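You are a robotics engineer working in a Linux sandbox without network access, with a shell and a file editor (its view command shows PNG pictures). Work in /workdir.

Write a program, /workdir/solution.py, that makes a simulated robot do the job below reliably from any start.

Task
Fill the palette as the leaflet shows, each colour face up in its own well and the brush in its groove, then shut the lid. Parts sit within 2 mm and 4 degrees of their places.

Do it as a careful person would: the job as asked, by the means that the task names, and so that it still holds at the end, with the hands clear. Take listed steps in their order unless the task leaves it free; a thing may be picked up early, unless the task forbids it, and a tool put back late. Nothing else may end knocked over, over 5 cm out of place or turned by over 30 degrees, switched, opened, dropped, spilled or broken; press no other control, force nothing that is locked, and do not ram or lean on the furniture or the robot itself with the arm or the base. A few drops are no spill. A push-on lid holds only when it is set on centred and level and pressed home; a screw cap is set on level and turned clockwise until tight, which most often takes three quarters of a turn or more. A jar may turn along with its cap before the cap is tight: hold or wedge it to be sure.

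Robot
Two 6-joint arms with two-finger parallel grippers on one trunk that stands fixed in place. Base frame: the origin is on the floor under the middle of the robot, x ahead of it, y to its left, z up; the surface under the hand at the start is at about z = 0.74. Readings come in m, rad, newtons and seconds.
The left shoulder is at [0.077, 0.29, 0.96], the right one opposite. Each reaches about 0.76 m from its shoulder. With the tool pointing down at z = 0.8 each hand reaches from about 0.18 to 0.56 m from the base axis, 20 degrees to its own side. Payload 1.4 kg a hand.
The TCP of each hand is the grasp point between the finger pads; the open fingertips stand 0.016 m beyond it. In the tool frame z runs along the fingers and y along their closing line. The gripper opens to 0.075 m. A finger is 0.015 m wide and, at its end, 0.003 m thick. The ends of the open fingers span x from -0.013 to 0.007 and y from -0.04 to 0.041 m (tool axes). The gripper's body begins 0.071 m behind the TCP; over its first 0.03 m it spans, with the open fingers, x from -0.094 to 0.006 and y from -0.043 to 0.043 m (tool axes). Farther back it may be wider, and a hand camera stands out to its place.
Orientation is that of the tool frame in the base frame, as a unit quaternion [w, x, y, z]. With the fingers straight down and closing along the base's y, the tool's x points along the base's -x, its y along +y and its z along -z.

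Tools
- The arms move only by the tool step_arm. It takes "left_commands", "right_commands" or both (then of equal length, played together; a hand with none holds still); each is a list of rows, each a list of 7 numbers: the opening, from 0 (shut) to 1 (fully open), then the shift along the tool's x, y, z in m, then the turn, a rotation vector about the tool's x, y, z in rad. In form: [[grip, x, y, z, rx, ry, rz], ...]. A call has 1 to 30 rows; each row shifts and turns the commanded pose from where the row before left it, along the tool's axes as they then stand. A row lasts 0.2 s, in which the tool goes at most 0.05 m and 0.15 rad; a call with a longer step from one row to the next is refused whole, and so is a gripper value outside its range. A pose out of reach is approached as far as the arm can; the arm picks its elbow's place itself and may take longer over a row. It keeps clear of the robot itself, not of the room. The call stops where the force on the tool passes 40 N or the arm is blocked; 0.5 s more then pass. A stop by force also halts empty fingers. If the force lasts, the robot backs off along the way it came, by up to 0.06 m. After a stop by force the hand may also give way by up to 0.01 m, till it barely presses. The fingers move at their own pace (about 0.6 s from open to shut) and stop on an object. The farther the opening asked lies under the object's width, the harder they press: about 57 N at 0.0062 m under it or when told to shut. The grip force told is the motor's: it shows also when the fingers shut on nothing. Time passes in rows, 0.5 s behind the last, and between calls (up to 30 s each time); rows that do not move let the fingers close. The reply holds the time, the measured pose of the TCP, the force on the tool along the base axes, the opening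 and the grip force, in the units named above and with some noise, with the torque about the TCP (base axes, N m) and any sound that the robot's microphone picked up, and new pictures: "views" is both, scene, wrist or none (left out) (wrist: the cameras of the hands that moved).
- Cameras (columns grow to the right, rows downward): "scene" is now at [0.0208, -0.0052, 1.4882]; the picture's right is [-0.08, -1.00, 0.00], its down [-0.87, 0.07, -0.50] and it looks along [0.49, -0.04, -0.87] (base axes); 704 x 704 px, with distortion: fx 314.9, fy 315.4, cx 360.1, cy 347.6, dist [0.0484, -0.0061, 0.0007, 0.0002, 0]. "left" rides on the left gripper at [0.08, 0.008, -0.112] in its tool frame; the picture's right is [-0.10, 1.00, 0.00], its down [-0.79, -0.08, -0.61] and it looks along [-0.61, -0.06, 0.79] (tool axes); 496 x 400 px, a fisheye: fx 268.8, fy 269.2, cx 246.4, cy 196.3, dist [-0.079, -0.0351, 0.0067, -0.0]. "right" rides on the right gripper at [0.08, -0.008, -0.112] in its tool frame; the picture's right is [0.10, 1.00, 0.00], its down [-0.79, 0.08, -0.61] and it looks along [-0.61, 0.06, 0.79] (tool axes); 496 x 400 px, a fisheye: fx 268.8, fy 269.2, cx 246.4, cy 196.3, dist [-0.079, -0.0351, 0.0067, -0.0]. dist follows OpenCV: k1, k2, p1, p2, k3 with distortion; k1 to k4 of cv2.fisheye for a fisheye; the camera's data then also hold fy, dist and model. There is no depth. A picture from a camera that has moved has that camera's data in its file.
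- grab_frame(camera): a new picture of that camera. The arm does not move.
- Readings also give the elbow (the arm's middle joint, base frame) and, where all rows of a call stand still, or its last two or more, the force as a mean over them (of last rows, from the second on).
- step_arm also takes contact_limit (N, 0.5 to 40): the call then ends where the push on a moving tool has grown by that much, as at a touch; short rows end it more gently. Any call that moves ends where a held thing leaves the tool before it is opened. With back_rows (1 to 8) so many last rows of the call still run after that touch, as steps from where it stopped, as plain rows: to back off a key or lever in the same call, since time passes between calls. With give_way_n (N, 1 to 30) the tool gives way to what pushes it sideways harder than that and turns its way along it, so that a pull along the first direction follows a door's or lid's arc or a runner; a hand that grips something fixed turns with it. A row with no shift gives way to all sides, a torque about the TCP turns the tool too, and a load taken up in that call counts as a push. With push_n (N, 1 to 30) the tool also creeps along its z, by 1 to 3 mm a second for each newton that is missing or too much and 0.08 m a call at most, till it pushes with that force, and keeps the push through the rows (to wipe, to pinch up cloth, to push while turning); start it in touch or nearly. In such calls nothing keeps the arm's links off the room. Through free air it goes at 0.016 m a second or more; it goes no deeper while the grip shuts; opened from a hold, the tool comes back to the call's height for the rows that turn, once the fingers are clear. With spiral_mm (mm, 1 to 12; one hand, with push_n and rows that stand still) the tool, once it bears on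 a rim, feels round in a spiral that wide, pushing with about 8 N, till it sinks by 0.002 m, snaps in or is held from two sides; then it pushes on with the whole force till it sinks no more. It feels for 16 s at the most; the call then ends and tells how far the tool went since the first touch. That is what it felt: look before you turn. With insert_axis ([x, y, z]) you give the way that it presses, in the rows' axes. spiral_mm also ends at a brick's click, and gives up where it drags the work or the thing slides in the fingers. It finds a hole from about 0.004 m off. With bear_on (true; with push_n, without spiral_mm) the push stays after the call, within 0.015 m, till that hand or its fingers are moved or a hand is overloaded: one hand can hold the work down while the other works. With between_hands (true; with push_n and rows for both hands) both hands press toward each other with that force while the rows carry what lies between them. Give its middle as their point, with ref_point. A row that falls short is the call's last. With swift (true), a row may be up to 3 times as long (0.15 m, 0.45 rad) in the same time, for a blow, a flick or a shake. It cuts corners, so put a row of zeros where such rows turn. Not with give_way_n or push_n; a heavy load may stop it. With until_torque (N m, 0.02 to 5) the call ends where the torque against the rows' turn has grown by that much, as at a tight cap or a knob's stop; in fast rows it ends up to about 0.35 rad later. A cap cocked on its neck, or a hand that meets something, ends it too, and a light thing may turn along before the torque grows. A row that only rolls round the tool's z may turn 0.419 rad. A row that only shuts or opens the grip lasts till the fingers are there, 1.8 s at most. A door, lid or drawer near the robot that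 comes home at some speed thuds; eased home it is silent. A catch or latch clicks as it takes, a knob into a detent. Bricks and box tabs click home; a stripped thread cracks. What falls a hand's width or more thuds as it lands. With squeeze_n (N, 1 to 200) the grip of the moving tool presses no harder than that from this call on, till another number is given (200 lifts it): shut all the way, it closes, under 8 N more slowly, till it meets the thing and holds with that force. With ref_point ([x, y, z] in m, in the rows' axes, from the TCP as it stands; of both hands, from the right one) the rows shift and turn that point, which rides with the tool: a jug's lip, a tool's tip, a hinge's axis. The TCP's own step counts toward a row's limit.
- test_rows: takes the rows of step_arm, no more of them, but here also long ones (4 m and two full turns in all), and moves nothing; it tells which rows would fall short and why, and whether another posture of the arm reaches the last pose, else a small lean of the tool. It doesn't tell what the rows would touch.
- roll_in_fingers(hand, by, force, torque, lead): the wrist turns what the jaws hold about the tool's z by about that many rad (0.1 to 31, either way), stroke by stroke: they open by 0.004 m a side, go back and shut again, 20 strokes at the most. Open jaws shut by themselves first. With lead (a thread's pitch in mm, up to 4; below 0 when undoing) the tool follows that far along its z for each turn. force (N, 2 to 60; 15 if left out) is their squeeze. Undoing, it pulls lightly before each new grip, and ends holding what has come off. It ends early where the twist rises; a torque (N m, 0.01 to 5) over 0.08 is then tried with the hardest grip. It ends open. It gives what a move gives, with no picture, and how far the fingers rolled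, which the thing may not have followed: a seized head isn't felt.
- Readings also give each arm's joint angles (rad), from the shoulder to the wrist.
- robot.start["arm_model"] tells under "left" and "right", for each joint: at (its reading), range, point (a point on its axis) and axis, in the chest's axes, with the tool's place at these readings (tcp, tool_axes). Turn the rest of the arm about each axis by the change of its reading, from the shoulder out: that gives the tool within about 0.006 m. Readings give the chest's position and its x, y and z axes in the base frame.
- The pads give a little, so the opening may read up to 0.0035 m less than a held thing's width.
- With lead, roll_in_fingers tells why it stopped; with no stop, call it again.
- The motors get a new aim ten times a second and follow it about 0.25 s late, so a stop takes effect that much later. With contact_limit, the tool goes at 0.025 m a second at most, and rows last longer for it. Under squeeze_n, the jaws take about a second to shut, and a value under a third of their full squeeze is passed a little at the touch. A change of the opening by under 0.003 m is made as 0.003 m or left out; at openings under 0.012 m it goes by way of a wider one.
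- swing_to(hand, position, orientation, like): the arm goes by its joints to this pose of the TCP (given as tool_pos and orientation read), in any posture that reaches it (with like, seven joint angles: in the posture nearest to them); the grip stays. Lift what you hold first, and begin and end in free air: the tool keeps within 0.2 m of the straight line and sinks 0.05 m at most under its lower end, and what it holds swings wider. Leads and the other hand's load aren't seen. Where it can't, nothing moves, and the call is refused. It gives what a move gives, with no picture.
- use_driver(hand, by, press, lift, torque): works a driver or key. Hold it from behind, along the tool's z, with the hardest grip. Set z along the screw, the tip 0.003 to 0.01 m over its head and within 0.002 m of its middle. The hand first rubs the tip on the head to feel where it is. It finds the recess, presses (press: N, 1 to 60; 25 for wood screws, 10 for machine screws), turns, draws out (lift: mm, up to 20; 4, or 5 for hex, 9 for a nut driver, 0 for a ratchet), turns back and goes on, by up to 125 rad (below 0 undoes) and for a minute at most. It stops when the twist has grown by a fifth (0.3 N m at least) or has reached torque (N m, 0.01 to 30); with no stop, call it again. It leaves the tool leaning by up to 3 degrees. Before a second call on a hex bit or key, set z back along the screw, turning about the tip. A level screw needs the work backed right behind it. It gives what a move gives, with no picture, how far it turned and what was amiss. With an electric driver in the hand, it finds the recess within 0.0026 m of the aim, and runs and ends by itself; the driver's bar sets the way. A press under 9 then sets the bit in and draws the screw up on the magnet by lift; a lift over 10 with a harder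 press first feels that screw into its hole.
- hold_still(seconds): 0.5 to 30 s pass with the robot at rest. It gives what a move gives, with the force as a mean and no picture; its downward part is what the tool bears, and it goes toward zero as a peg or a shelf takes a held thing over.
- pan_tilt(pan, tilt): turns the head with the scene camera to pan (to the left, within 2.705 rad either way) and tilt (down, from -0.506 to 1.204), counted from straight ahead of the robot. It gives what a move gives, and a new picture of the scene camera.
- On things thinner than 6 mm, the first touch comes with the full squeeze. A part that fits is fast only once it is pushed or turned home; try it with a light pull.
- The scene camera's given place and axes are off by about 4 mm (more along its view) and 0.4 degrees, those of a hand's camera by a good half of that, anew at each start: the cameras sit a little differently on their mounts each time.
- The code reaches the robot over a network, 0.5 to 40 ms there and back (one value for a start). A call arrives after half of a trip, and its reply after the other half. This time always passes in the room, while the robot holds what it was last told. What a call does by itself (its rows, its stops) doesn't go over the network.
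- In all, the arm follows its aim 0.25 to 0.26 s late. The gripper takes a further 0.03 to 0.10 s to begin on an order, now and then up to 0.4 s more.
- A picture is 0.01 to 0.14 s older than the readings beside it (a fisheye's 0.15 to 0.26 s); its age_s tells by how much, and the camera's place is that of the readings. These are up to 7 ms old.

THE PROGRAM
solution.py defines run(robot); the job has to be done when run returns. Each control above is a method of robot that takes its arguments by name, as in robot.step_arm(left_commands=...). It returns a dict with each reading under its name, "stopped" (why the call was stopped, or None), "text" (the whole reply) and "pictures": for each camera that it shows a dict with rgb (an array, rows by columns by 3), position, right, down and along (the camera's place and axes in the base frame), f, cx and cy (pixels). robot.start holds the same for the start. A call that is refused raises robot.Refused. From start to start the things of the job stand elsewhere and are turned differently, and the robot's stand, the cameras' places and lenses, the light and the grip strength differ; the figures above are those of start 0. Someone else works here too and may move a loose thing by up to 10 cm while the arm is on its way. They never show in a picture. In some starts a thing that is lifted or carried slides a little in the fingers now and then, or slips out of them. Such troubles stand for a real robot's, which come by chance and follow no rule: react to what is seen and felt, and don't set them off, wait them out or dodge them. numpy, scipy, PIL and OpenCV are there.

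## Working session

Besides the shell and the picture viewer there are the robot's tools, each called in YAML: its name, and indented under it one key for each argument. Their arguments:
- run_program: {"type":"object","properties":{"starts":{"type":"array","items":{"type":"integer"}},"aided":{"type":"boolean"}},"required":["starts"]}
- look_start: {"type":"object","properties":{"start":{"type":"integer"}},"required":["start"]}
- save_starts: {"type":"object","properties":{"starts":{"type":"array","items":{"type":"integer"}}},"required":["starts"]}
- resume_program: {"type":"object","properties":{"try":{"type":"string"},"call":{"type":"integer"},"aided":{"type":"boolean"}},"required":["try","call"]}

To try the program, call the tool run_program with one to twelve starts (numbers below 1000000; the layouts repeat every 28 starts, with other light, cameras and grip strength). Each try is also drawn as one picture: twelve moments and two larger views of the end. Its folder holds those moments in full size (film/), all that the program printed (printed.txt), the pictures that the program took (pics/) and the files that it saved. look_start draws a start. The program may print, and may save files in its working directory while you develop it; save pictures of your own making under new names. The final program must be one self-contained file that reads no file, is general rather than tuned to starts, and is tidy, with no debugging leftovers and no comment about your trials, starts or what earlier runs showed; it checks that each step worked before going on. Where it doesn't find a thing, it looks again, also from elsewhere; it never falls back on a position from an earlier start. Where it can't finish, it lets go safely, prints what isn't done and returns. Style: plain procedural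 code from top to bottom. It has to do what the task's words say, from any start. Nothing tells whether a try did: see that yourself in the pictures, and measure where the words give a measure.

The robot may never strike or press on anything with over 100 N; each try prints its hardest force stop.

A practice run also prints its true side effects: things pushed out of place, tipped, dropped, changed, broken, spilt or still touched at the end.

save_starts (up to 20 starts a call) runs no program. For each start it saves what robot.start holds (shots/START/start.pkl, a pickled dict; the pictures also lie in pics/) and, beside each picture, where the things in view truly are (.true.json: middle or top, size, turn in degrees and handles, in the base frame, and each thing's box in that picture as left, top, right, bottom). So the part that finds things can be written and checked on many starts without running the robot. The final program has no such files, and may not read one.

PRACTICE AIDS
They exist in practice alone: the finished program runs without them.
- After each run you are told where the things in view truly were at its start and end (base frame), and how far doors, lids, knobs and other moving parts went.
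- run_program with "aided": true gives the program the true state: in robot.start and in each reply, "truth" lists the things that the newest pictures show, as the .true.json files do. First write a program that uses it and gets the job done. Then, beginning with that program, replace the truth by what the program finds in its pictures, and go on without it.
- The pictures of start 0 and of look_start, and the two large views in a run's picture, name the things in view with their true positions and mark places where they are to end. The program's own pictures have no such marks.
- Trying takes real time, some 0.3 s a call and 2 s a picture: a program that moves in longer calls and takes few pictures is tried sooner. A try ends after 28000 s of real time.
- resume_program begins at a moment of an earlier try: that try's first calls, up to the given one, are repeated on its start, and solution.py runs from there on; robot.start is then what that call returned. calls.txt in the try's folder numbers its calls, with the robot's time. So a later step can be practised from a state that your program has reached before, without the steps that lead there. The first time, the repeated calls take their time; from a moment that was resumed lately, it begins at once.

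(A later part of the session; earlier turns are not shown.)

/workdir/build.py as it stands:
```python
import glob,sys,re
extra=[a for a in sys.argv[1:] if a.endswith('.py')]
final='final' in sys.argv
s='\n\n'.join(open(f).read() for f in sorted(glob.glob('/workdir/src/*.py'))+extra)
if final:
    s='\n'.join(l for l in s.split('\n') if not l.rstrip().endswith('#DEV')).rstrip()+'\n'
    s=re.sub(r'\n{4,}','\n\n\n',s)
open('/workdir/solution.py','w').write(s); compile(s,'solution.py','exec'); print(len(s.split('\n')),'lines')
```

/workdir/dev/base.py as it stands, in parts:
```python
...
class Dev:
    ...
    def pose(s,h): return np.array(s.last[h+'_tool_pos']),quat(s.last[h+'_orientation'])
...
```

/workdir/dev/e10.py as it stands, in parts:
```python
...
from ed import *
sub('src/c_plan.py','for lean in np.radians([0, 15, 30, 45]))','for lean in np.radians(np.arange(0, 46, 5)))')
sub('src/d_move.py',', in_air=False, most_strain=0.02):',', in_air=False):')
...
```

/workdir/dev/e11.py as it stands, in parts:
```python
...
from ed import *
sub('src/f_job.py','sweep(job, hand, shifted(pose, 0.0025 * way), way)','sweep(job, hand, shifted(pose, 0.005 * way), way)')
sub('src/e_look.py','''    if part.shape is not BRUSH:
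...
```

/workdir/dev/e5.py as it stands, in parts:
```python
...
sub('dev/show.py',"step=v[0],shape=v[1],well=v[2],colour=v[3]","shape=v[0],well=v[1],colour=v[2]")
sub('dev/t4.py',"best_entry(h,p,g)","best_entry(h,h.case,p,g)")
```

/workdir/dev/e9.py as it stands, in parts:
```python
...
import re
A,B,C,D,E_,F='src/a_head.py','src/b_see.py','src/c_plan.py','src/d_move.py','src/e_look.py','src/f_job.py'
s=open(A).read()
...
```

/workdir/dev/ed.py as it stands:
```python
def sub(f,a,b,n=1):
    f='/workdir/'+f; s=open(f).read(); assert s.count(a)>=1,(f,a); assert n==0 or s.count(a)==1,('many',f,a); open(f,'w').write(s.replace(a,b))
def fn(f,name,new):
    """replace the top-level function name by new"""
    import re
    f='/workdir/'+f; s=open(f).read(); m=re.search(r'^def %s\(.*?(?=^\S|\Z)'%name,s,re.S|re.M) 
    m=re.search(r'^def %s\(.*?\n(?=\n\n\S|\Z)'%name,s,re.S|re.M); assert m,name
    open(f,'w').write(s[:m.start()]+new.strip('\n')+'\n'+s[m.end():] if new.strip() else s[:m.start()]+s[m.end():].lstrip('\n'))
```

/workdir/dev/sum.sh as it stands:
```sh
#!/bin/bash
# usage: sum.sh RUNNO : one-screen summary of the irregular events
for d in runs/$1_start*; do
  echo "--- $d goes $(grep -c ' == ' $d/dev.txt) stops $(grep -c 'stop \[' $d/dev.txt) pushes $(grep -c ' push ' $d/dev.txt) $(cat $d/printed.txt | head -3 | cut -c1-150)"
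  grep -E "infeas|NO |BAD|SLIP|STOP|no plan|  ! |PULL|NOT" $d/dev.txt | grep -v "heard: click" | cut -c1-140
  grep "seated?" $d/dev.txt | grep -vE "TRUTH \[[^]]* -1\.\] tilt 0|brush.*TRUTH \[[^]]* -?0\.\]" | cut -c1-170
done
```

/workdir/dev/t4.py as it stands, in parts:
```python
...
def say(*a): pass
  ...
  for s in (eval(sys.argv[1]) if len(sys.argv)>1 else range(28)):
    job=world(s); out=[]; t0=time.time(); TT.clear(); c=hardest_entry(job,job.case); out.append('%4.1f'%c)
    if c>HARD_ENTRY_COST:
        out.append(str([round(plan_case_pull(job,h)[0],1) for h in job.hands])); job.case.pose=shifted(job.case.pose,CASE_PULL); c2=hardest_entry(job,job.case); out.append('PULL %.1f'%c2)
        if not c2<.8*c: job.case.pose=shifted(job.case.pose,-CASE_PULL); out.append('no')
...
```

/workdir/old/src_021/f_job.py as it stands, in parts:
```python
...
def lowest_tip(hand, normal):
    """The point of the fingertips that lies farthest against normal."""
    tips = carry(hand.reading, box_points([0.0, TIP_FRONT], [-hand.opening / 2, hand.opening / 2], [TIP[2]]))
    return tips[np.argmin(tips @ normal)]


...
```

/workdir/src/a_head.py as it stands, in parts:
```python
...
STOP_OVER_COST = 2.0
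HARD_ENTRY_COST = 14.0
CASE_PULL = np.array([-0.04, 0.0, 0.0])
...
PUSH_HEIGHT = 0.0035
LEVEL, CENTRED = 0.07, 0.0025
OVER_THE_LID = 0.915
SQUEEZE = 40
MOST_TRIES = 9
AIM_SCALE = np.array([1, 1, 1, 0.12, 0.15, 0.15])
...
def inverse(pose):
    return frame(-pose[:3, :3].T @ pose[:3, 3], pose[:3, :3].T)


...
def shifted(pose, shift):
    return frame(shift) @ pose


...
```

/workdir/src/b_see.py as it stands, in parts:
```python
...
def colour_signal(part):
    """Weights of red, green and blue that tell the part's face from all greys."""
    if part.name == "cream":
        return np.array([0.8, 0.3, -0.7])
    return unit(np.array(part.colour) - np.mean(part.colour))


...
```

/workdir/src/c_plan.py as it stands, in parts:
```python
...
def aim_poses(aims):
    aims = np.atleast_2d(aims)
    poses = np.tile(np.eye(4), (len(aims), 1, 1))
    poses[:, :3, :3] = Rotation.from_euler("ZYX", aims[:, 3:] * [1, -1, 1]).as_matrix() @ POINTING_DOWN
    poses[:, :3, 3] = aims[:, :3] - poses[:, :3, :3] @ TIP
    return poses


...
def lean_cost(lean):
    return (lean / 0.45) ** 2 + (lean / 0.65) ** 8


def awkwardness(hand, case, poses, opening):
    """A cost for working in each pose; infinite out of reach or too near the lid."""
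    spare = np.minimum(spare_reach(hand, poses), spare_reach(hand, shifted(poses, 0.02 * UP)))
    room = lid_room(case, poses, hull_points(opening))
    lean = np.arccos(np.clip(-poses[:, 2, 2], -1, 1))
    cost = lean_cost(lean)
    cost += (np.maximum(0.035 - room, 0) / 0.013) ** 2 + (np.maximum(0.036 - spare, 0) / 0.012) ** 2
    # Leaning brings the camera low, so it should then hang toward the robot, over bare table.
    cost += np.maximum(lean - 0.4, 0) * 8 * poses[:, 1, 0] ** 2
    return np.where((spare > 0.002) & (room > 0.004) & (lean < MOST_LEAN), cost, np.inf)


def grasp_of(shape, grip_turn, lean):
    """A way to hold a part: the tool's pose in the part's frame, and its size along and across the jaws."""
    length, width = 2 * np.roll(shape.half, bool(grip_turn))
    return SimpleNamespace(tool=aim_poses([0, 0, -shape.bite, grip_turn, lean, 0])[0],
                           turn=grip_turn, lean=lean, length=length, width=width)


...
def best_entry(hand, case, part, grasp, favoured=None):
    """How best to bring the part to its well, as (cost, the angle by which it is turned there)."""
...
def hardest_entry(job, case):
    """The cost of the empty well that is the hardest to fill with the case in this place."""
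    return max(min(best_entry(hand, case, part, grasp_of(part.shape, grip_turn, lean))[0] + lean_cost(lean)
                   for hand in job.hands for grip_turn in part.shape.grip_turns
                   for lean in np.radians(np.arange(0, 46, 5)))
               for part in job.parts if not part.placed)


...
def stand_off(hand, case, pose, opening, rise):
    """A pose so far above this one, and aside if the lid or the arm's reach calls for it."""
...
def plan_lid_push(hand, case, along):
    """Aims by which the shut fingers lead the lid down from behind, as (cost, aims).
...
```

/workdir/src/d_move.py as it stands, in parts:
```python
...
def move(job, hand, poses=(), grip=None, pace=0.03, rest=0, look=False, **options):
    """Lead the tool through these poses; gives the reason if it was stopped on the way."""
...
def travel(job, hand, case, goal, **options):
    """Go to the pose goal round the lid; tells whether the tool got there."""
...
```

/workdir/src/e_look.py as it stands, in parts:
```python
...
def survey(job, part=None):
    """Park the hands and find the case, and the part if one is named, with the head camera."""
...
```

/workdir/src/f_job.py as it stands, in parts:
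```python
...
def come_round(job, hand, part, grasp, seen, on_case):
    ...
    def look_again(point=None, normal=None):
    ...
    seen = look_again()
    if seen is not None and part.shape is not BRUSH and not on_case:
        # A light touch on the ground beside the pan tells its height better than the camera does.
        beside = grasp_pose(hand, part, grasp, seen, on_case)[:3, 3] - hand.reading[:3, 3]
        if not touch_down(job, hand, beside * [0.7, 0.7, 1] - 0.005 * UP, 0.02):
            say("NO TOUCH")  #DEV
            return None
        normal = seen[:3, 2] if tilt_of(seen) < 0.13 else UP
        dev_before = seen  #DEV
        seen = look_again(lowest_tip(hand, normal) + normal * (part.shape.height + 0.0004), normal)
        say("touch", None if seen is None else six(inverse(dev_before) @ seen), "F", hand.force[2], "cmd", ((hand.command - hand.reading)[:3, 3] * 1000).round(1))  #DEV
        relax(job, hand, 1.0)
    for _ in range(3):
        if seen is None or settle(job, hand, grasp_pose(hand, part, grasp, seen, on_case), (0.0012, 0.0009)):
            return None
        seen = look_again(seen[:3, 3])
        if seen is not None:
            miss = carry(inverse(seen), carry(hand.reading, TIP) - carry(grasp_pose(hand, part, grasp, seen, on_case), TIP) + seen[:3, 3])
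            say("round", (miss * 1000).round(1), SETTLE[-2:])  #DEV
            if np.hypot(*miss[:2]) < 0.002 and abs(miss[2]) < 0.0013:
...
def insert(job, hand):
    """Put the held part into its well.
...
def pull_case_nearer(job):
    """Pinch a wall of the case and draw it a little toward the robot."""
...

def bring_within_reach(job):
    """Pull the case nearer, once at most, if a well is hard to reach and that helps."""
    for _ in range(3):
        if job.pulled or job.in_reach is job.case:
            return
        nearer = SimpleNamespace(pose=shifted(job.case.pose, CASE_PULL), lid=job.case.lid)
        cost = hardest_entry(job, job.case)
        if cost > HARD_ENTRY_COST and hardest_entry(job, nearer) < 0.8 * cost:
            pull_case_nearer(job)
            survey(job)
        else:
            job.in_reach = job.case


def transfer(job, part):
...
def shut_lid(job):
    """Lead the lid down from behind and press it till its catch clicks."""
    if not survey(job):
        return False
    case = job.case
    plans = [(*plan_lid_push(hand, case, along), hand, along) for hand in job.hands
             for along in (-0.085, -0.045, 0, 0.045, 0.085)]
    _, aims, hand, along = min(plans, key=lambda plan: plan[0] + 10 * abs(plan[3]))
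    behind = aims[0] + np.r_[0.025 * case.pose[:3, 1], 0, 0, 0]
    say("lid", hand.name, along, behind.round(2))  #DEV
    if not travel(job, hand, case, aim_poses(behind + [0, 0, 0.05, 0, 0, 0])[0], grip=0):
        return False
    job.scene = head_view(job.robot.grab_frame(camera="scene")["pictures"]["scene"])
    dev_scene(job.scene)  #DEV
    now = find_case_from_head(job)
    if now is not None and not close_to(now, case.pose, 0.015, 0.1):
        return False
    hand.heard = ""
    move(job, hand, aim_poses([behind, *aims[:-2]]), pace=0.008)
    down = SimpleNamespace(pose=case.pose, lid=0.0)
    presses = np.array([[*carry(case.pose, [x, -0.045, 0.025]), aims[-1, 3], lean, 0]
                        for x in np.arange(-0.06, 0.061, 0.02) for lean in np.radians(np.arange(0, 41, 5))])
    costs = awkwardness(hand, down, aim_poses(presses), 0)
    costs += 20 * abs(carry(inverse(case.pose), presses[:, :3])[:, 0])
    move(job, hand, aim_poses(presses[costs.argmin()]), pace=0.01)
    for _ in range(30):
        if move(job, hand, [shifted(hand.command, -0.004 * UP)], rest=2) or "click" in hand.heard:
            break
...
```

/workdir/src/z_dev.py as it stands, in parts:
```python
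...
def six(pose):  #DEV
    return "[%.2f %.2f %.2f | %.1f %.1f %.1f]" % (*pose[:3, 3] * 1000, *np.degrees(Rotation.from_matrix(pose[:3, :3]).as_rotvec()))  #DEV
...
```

```bash
cd /workdir && cat > dev/e12.py <<'E'
import sys; sys.path.insert(0,'dev')
from ed import *
sub('src/a_head.py','LEVEL, CENTRED = 0.07, 0.0025','LEVEL, CENTRED = 0.09, 0.0022')
sub('src/a_head.py','MOST_TRIES = 9','MOST_TRIES = 12')
sub('src/a_head.py','HARD_ENTRY_COST = 14.0','HARD_COST, HOPELESS_COST = 14.0, 40.0')
sub('src/b_see.py','np.array([0.8, 0.3, -0.7])','np.array([0.8, 0.3, -1.0])')
sub('src/c_plan.py','''    cost = lean_cost(lean)
    cost += (np.maximum(0.035 - room, 0) / 0.013) ** 2 + (np.maximum(0.036 - spare, 0) / 0.012) ** 2
''','''    cost = lean_cost(lean) + (np.maximum(0.036 - spare, 0) / 0.012) ** 2
    cost += (np.maximum(0.035 - room, 0) / 0.013) ** 2 + (np.maximum(0.011 - room, 0) / 0.003) ** 2
''')
sub('src/c_plan.py','(room > 0.004)','(room > 0.001)')
fn('src/c_plan.py','hardest_entry','''
def hardest_step(job, shift):
    """The cost of the hardest well that is left to fill, or of the lid, with the case so shifted."""
    case = SimpleNamespace(pose=shifted(job.case.pose, shift), lid=job.case.lid)
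    wells = [min(best_entry(hand, case, part, grasp_of(part.shape, grip_turn, lean))[0] + lean_cost(lean)
                 for hand in job.hands for grip_turn in part.shape.grip_turns
                 for lean in np.radians(np.arange(0, 46, 5)))
             for part in job.parts if not part.placed]
    return max(*wells, 1.6 * best_lid_push(job, case)[0])
''')
open('src/c_plan.py','a').write('''

def best_lid_push(job, case):
    """The best way to lead the lid down, as (cost, aims, hand)."""
    plans = []
    for hand in job.hands:
        for along in (-0.085, -0.045, 0, 0.045, 0.085):
            cost, aims = plan_lid_push(hand, case, along)
            plans.append((cost + 10 * abs(along), aims, hand))
    return min(plans, key=lambda plan: plan[0])
''')
fn('src/f_job.py','bring_within_reach','''
def bring_within_reach(job):
    """Pull the case nearer if a step is hard to reach and that helps; a second time only if it must be."""
    for _ in range(3):
        if job.in_reach is job.case:
            return
        cost = hardest_step(job, np.zeros(3))
        say("hardest %.1f" % cost)  #DEV
        if cost > HOPELESS_COST or (cost > HARD_COST and not job.pulled and hardest_step(job, CASE_PULL) < 0.8 * cost):
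            pull_case_nearer(job)
            survey(job)
        else:
            job.in_reach = job.case
''')
sub('src/f_job.py','''    plans = [(*plan_lid_push(hand, case, along), hand, along) for hand in job.hands
             for along in (-0.085, -0.045, 0, 0.045, 0.085)]
    _, aims, hand, along = min(plans, key=lambda plan: plan[0] + 10 * abs(plan[3]))
    behind = aims[0] + np.r_[0.025 * case.pose[:3, 1], 0, 0, 0]
    say("lid", hand.name, along, behind.round(2))  #DEV
    if not travel(job, hand, case, aim_poses(behind + [0, 0, 0.05, 0, 0, 0])[0], grip=0):
        return False
''','''    cost, aims, hand = best_lid_push(job, case)
    behind = shifted(aim_poses(aims[0])[0], 0.025 * case.pose[:3, 1])
    say("lid", hand.name, "%.1f" % cost, aims[0].round(2))  #DEV
    if not (np.isfinite(cost) and travel(job, hand, case, stand_off(hand, case, behind, 0, 0.05), grip=0)):
        return False
''')
sub('src/f_job.py','''    move(job, hand, aim_poses([behind, *aims[:-2]]), pace=0.008)
''','''    move(job, hand, [behind], pace=0.008)
    move(job, hand, aim_poses(aims[:-2]), pace=0.008)
''')
sub('src/f_job.py','''        dev_before = seen  #DEV
        seen = look_again(lowest_tip(hand, normal) + normal * (part.shape.height + 0.0004), normal)
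        say("touch", None if seen is None else six(inverse(dev_before) @ seen), "F", hand.force[2], "cmd", ((hand.command - hand.reading)[:3, 3] * 1000).round(1))  #DEV
''','''        face = lowest_tip(hand, normal) + normal * (part.shape.height + 0.0004)
        if (face - seen[:3, 3]) @ normal > 0.007:
            say("STOPPED HIGH", (face - seen[:3, 3]) @ normal)  #DEV
            return None
        dev_before = seen  #DEV
        seen = look_again(face, normal)
        say("touch", None if seen is None else six(inverse(dev_before) @ seen), "F", hand.force[2], "cmd", ((hand.command - hand.reading)[:3, 3] * 1000).round(1))  #DEV
''')
sub('dev/t4.py','c=hardest_entry(job,job.case)','c=hardest_step(job,np.zeros(3))')
sub('dev/t4.py','c2=hardest_entry(job,job.case)','c2=hardest_step(job,np.zeros(3))')
sub('dev/t4.py','HARD_ENTRY_COST','HARD_COST')
E
python dev/e12.py && python build.py && python dev/t4.py "range(28)" | sed -E 's/np.float64//g; s/ s[0-9]+//g; s/ (br|bl|te|gr):[^:]* r[2-9][0-9]//g' | cut -c1-200
```

```text
1743 lines
    purple               red                  orange               pink                 brown                blue                 teal                 green                yellow               cream  
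 0   4.9 pu:l>R 30 r22 re:L 30 r22 or:R 30 r22 pi:L  5 r12 ye:R 15 r46 P0.5 a90 l15 cr:R 30 r22 P1.4 a-75 l20 P0.0 a90 l-0 4.6 0.3
 1   9.1 pu:L 30 r22 re:L 30 r22 or:R 30 r22 pi:L  5 r12 ye:R  5 r47 P0.5 a-90 l15 cr:r>R 30 r22 P0.3 a90 l-0 P0.0 a-90 l-0 3.4 0.1
 2  12.0 pu:l>R 30 r16 re:l>R 30 r22 or:R 30 r22 pi:L^  5 r12 ye:r>L 30 r43 P2.0 a0 l25 cr:r>L 25 r6 P6.1 a15 l30 P0.0 a90 l-0 8.8 1.2
 3   7.9 pu:L^  0 r7 re:l^>L  5 r10 or:r>L  5 r10 pi:L^  5 r12 ye:r>L 20 r45 P1.4 a0 l15 cr:r>L 15 r8 P5.0 a-165 l25 P0.0 a-90 l-0 13.8 2.0
 4  17.3 [(6.2), (1.2)] PULL 11.3 pu:R 30 r22 re:l>R 30 r22 or:R 30 r22 pi:L 30 r22 ye:R  5 r47 P0.5 a90 l15 cr:R 30 r22 P0.3 a-90 l-0 P0.0 a-90 l-0 4.2 0.0
 5   4.4 pu:R 30 r22 re:L 30 r22 or:R  5 r10 pi:l>R  5 r10 ye:R 15 r28 P0.0 a90 l-0 cr:R^  5 r10 P0.3 a90 l-0 P0.0 a90 l-0 5.9 0.8
 6   6.0 pu:L 30 r22 re:L 30 r22 or:r>L 30 r22 pi:L  5 r12 ye:R 15 r28 P0.0 a90 l5 cr:R 30 r22 P1.2 a90 l20 P0.0 a-90 l5 3.1 0.1
 7  10.0 pu:L 30 r22 re:L 30 r22 or:R 30 r22 pi:L  5 r12 ye:R  5 r47 P0.5 a-90 l15 cr:R 30 r22 P0.4 a90 l5 P0.0 a-90 l-0 2.8 0.0
 8  10.3 pu:l^>R 30 r22 re:L  5 r10 or:R 30 r22 pi:L^  5 r12 ye:r>L 25 r44 P1.6 a0 l20 cr:R 35 r23 P3.0 a-75 l35 P0.0 a90 l-0 10.0 1.2
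 9  10.3 pu:R 30 r22 re:l>R 30 r16 or:R 35 r14 pi:l>R 35 r10 ye:R 15 r28 P0.0 a90 l-0 cr:R 30 r22 P0.3 a90 l-0 P0.0 a90 l-0 4.5 0.2
10  11.2 pu:L^ 35 r12 re:L  5 r10 or:R 30 r22 pi:L^  5 r12 ye:r>L 30 r43 P2.0 a0 l25 cr:r>L 25 r6 P6.1 a15 l30 P0.0 a90 l-0 8.9 1.0
11  19.6 [(1.4), (4.9)] PULL 10.0 pu:L 30 r16 re:L  5 r10 or:r>L  5 r10 pi:L  5 r12 ye:R 30 r61 P2.4 a0 l25 cr:R 40 r24 P4.1 a-15 l35 P0.0 a-90 l-0 5.8 0.2
12  12.4 pu:l>R 30 r16 re:l>R 30 r22 or:R 30 r22 pi:L  5 r10 ye:R 35 r62 P2.0 a-75 l30 cr:R 40 r24 P3.8 a-75 l35 P0.0 a90 l5 5.3 0.6
13  25.9 [(6.1), (3.9)] PULL 15.1 pu:L 35 r14 re:l>R 20 r8 or:R 30 r9 pi:l>R 35 r8 ye:R 15 r46 P1.0 a0 l-0 cr:R  5 r10 P0.3 a90 l5 P1.3 a0 l15 7.9 0.3
14   5.4 pu:L 30 r22 re:L 30 r22 or:R 30 r22 pi:L 30 r22 ye:R  0 r47 P0.5 a-90 l15 cr:R 30 r22 P0.3 a90 l-0 P0.0 a-90 l-0 3.4 0.2
15   5.9 pu:R  5 r10 re:l>R  5 r10 or:R^  5 r10 pi:l>R  5 r10 ye:R^  5 r47 P0.9 a-75 l15 cr:R^  5 r10 P0.3 a90 l-0 P0.0 a90 l-0 8.8 0.9
16   6.9 pu:L^  5 r10 re:L^  5 r10 or:R 30 r22 pi:L^  5 r12 ye:r>L 15 r46 P1.2 a0 l10 cr:r>L 10 r8 P4.6 a45 l-0 P0.0 a90 l-0 16.9 3.4
17   9.0 pu:l>R  5 r10 re:l>R  5 r10 or:R 20 r8 pi:l>R  5 r12 ye:R  5 r44 P1.0 a0 l-0 cr:R  5 r10 P0.3 a90 l-0 P0.0 a90 l-0 7.8 0.5
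18   6.4 pu:R 30 r22 re:L 30 r22 or:R 30 r16 pi:L 35 r23 ye:R  5 r44 P0.5 a-90 l15 cr:R  0 r9 P2.8 a-90 l30 P0.0 a90 l-0 4.1 0.5
19   6.6 pu:L 30 r22 re:L 30 r22 or:r>L 30 r22 pi:L 30 r22 ye:R 15 r28 P0.0 a90 l5 cr:R  5 r10 P0.3 a90 l5 P0.0 a90 l-0 3.8 0.1
20   5.6 pu:L 30 r22 re:L 30 r22 or:R 30 r22 pi:L  5 r12 ye:R 15 r28 P0.0 a90 l-0 cr:R 30 r22 P0.3 a90 l-0 P0.0 a-90 l-0 3.4 0.2
21  16.6 [(1.6), (1.6)] PULL 10.5 pu:l^>R 30 r22 re:L 30 r22 or:R 30 r22 pi:L  5 r12 ye:R 30 r61 P2.0 a-75 l30 cr:R 40 r24 P3.9 a-60 l35 P0.0 a90 l5 8.8 1.1
22  16.5 [(1.8), (1.2)] PULL 7.2 pu:l^>R 30 r22 re:L  5 r10 or:R 30 r22 pi:L^  5 r12 ye:R 25 r50 P1.0 a-90 l25 cr:R 35 r23 P2.1 a-75 l30 P0.0 a90 l-0 10.7 1.2
23   6.1 pu:l>R 30 r22 re:L 30 r22 or:R 30 r22 pi:L  5 r12 ye:R  0 r47 P0.5 a90 l15 cr:R 30 r22 P0.6 a90 l-0 P0.0 a-90 l-0 4.1 0.2
24   9.2 pu:L  5 r10 re:L  5 r10 or:R 30 r22 pi:L^  5 r12 ye:r>L 20 r45 P1.3 a0 l15 cr:r>L 20 r7 P5.0 a-165 l30 P0.0 a90 l-0 10.2 1.6
25  10.0 pu:R 30 r22 re:l>R 30 r22 or:R 30 r22 pi:L 30 r22 ye:r>R 25 r50 P1.6 a0 l20 cr:R 30 r22 P2.3 a-0 l25 P0.3 a-90 l15 4.0 0.1
26  10.4 pu:R 30 r22 re:l>R 30 r22 or:R 30 r22 pi:l>R 35 r20 ye:R 20 r45 P0.5 a-90 l15 cr:R 30 r22 P0.4 a90 l5 P0.0 a-90 l-0 4.2 0.0
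27   4.8 pu:L^  5 r10 re:L^  5 r10 or:R 30 r22 pi:L^  5 r12 ye:R 20 r39 P0.6 a-90 l20 cr:R 30 r22 P1.7 a-75 l25 P0.0 a90 l-0 12.1 1.7
```

```bash
cd /workdir && sed -i 's/HARD_COST, HOPELESS_COST = 14.0, 40.0/HARD_COST, HOPELESS_COST = 11.0, 40.0/' src/a_head.py && python build.py
```

```text
1743 lines
```

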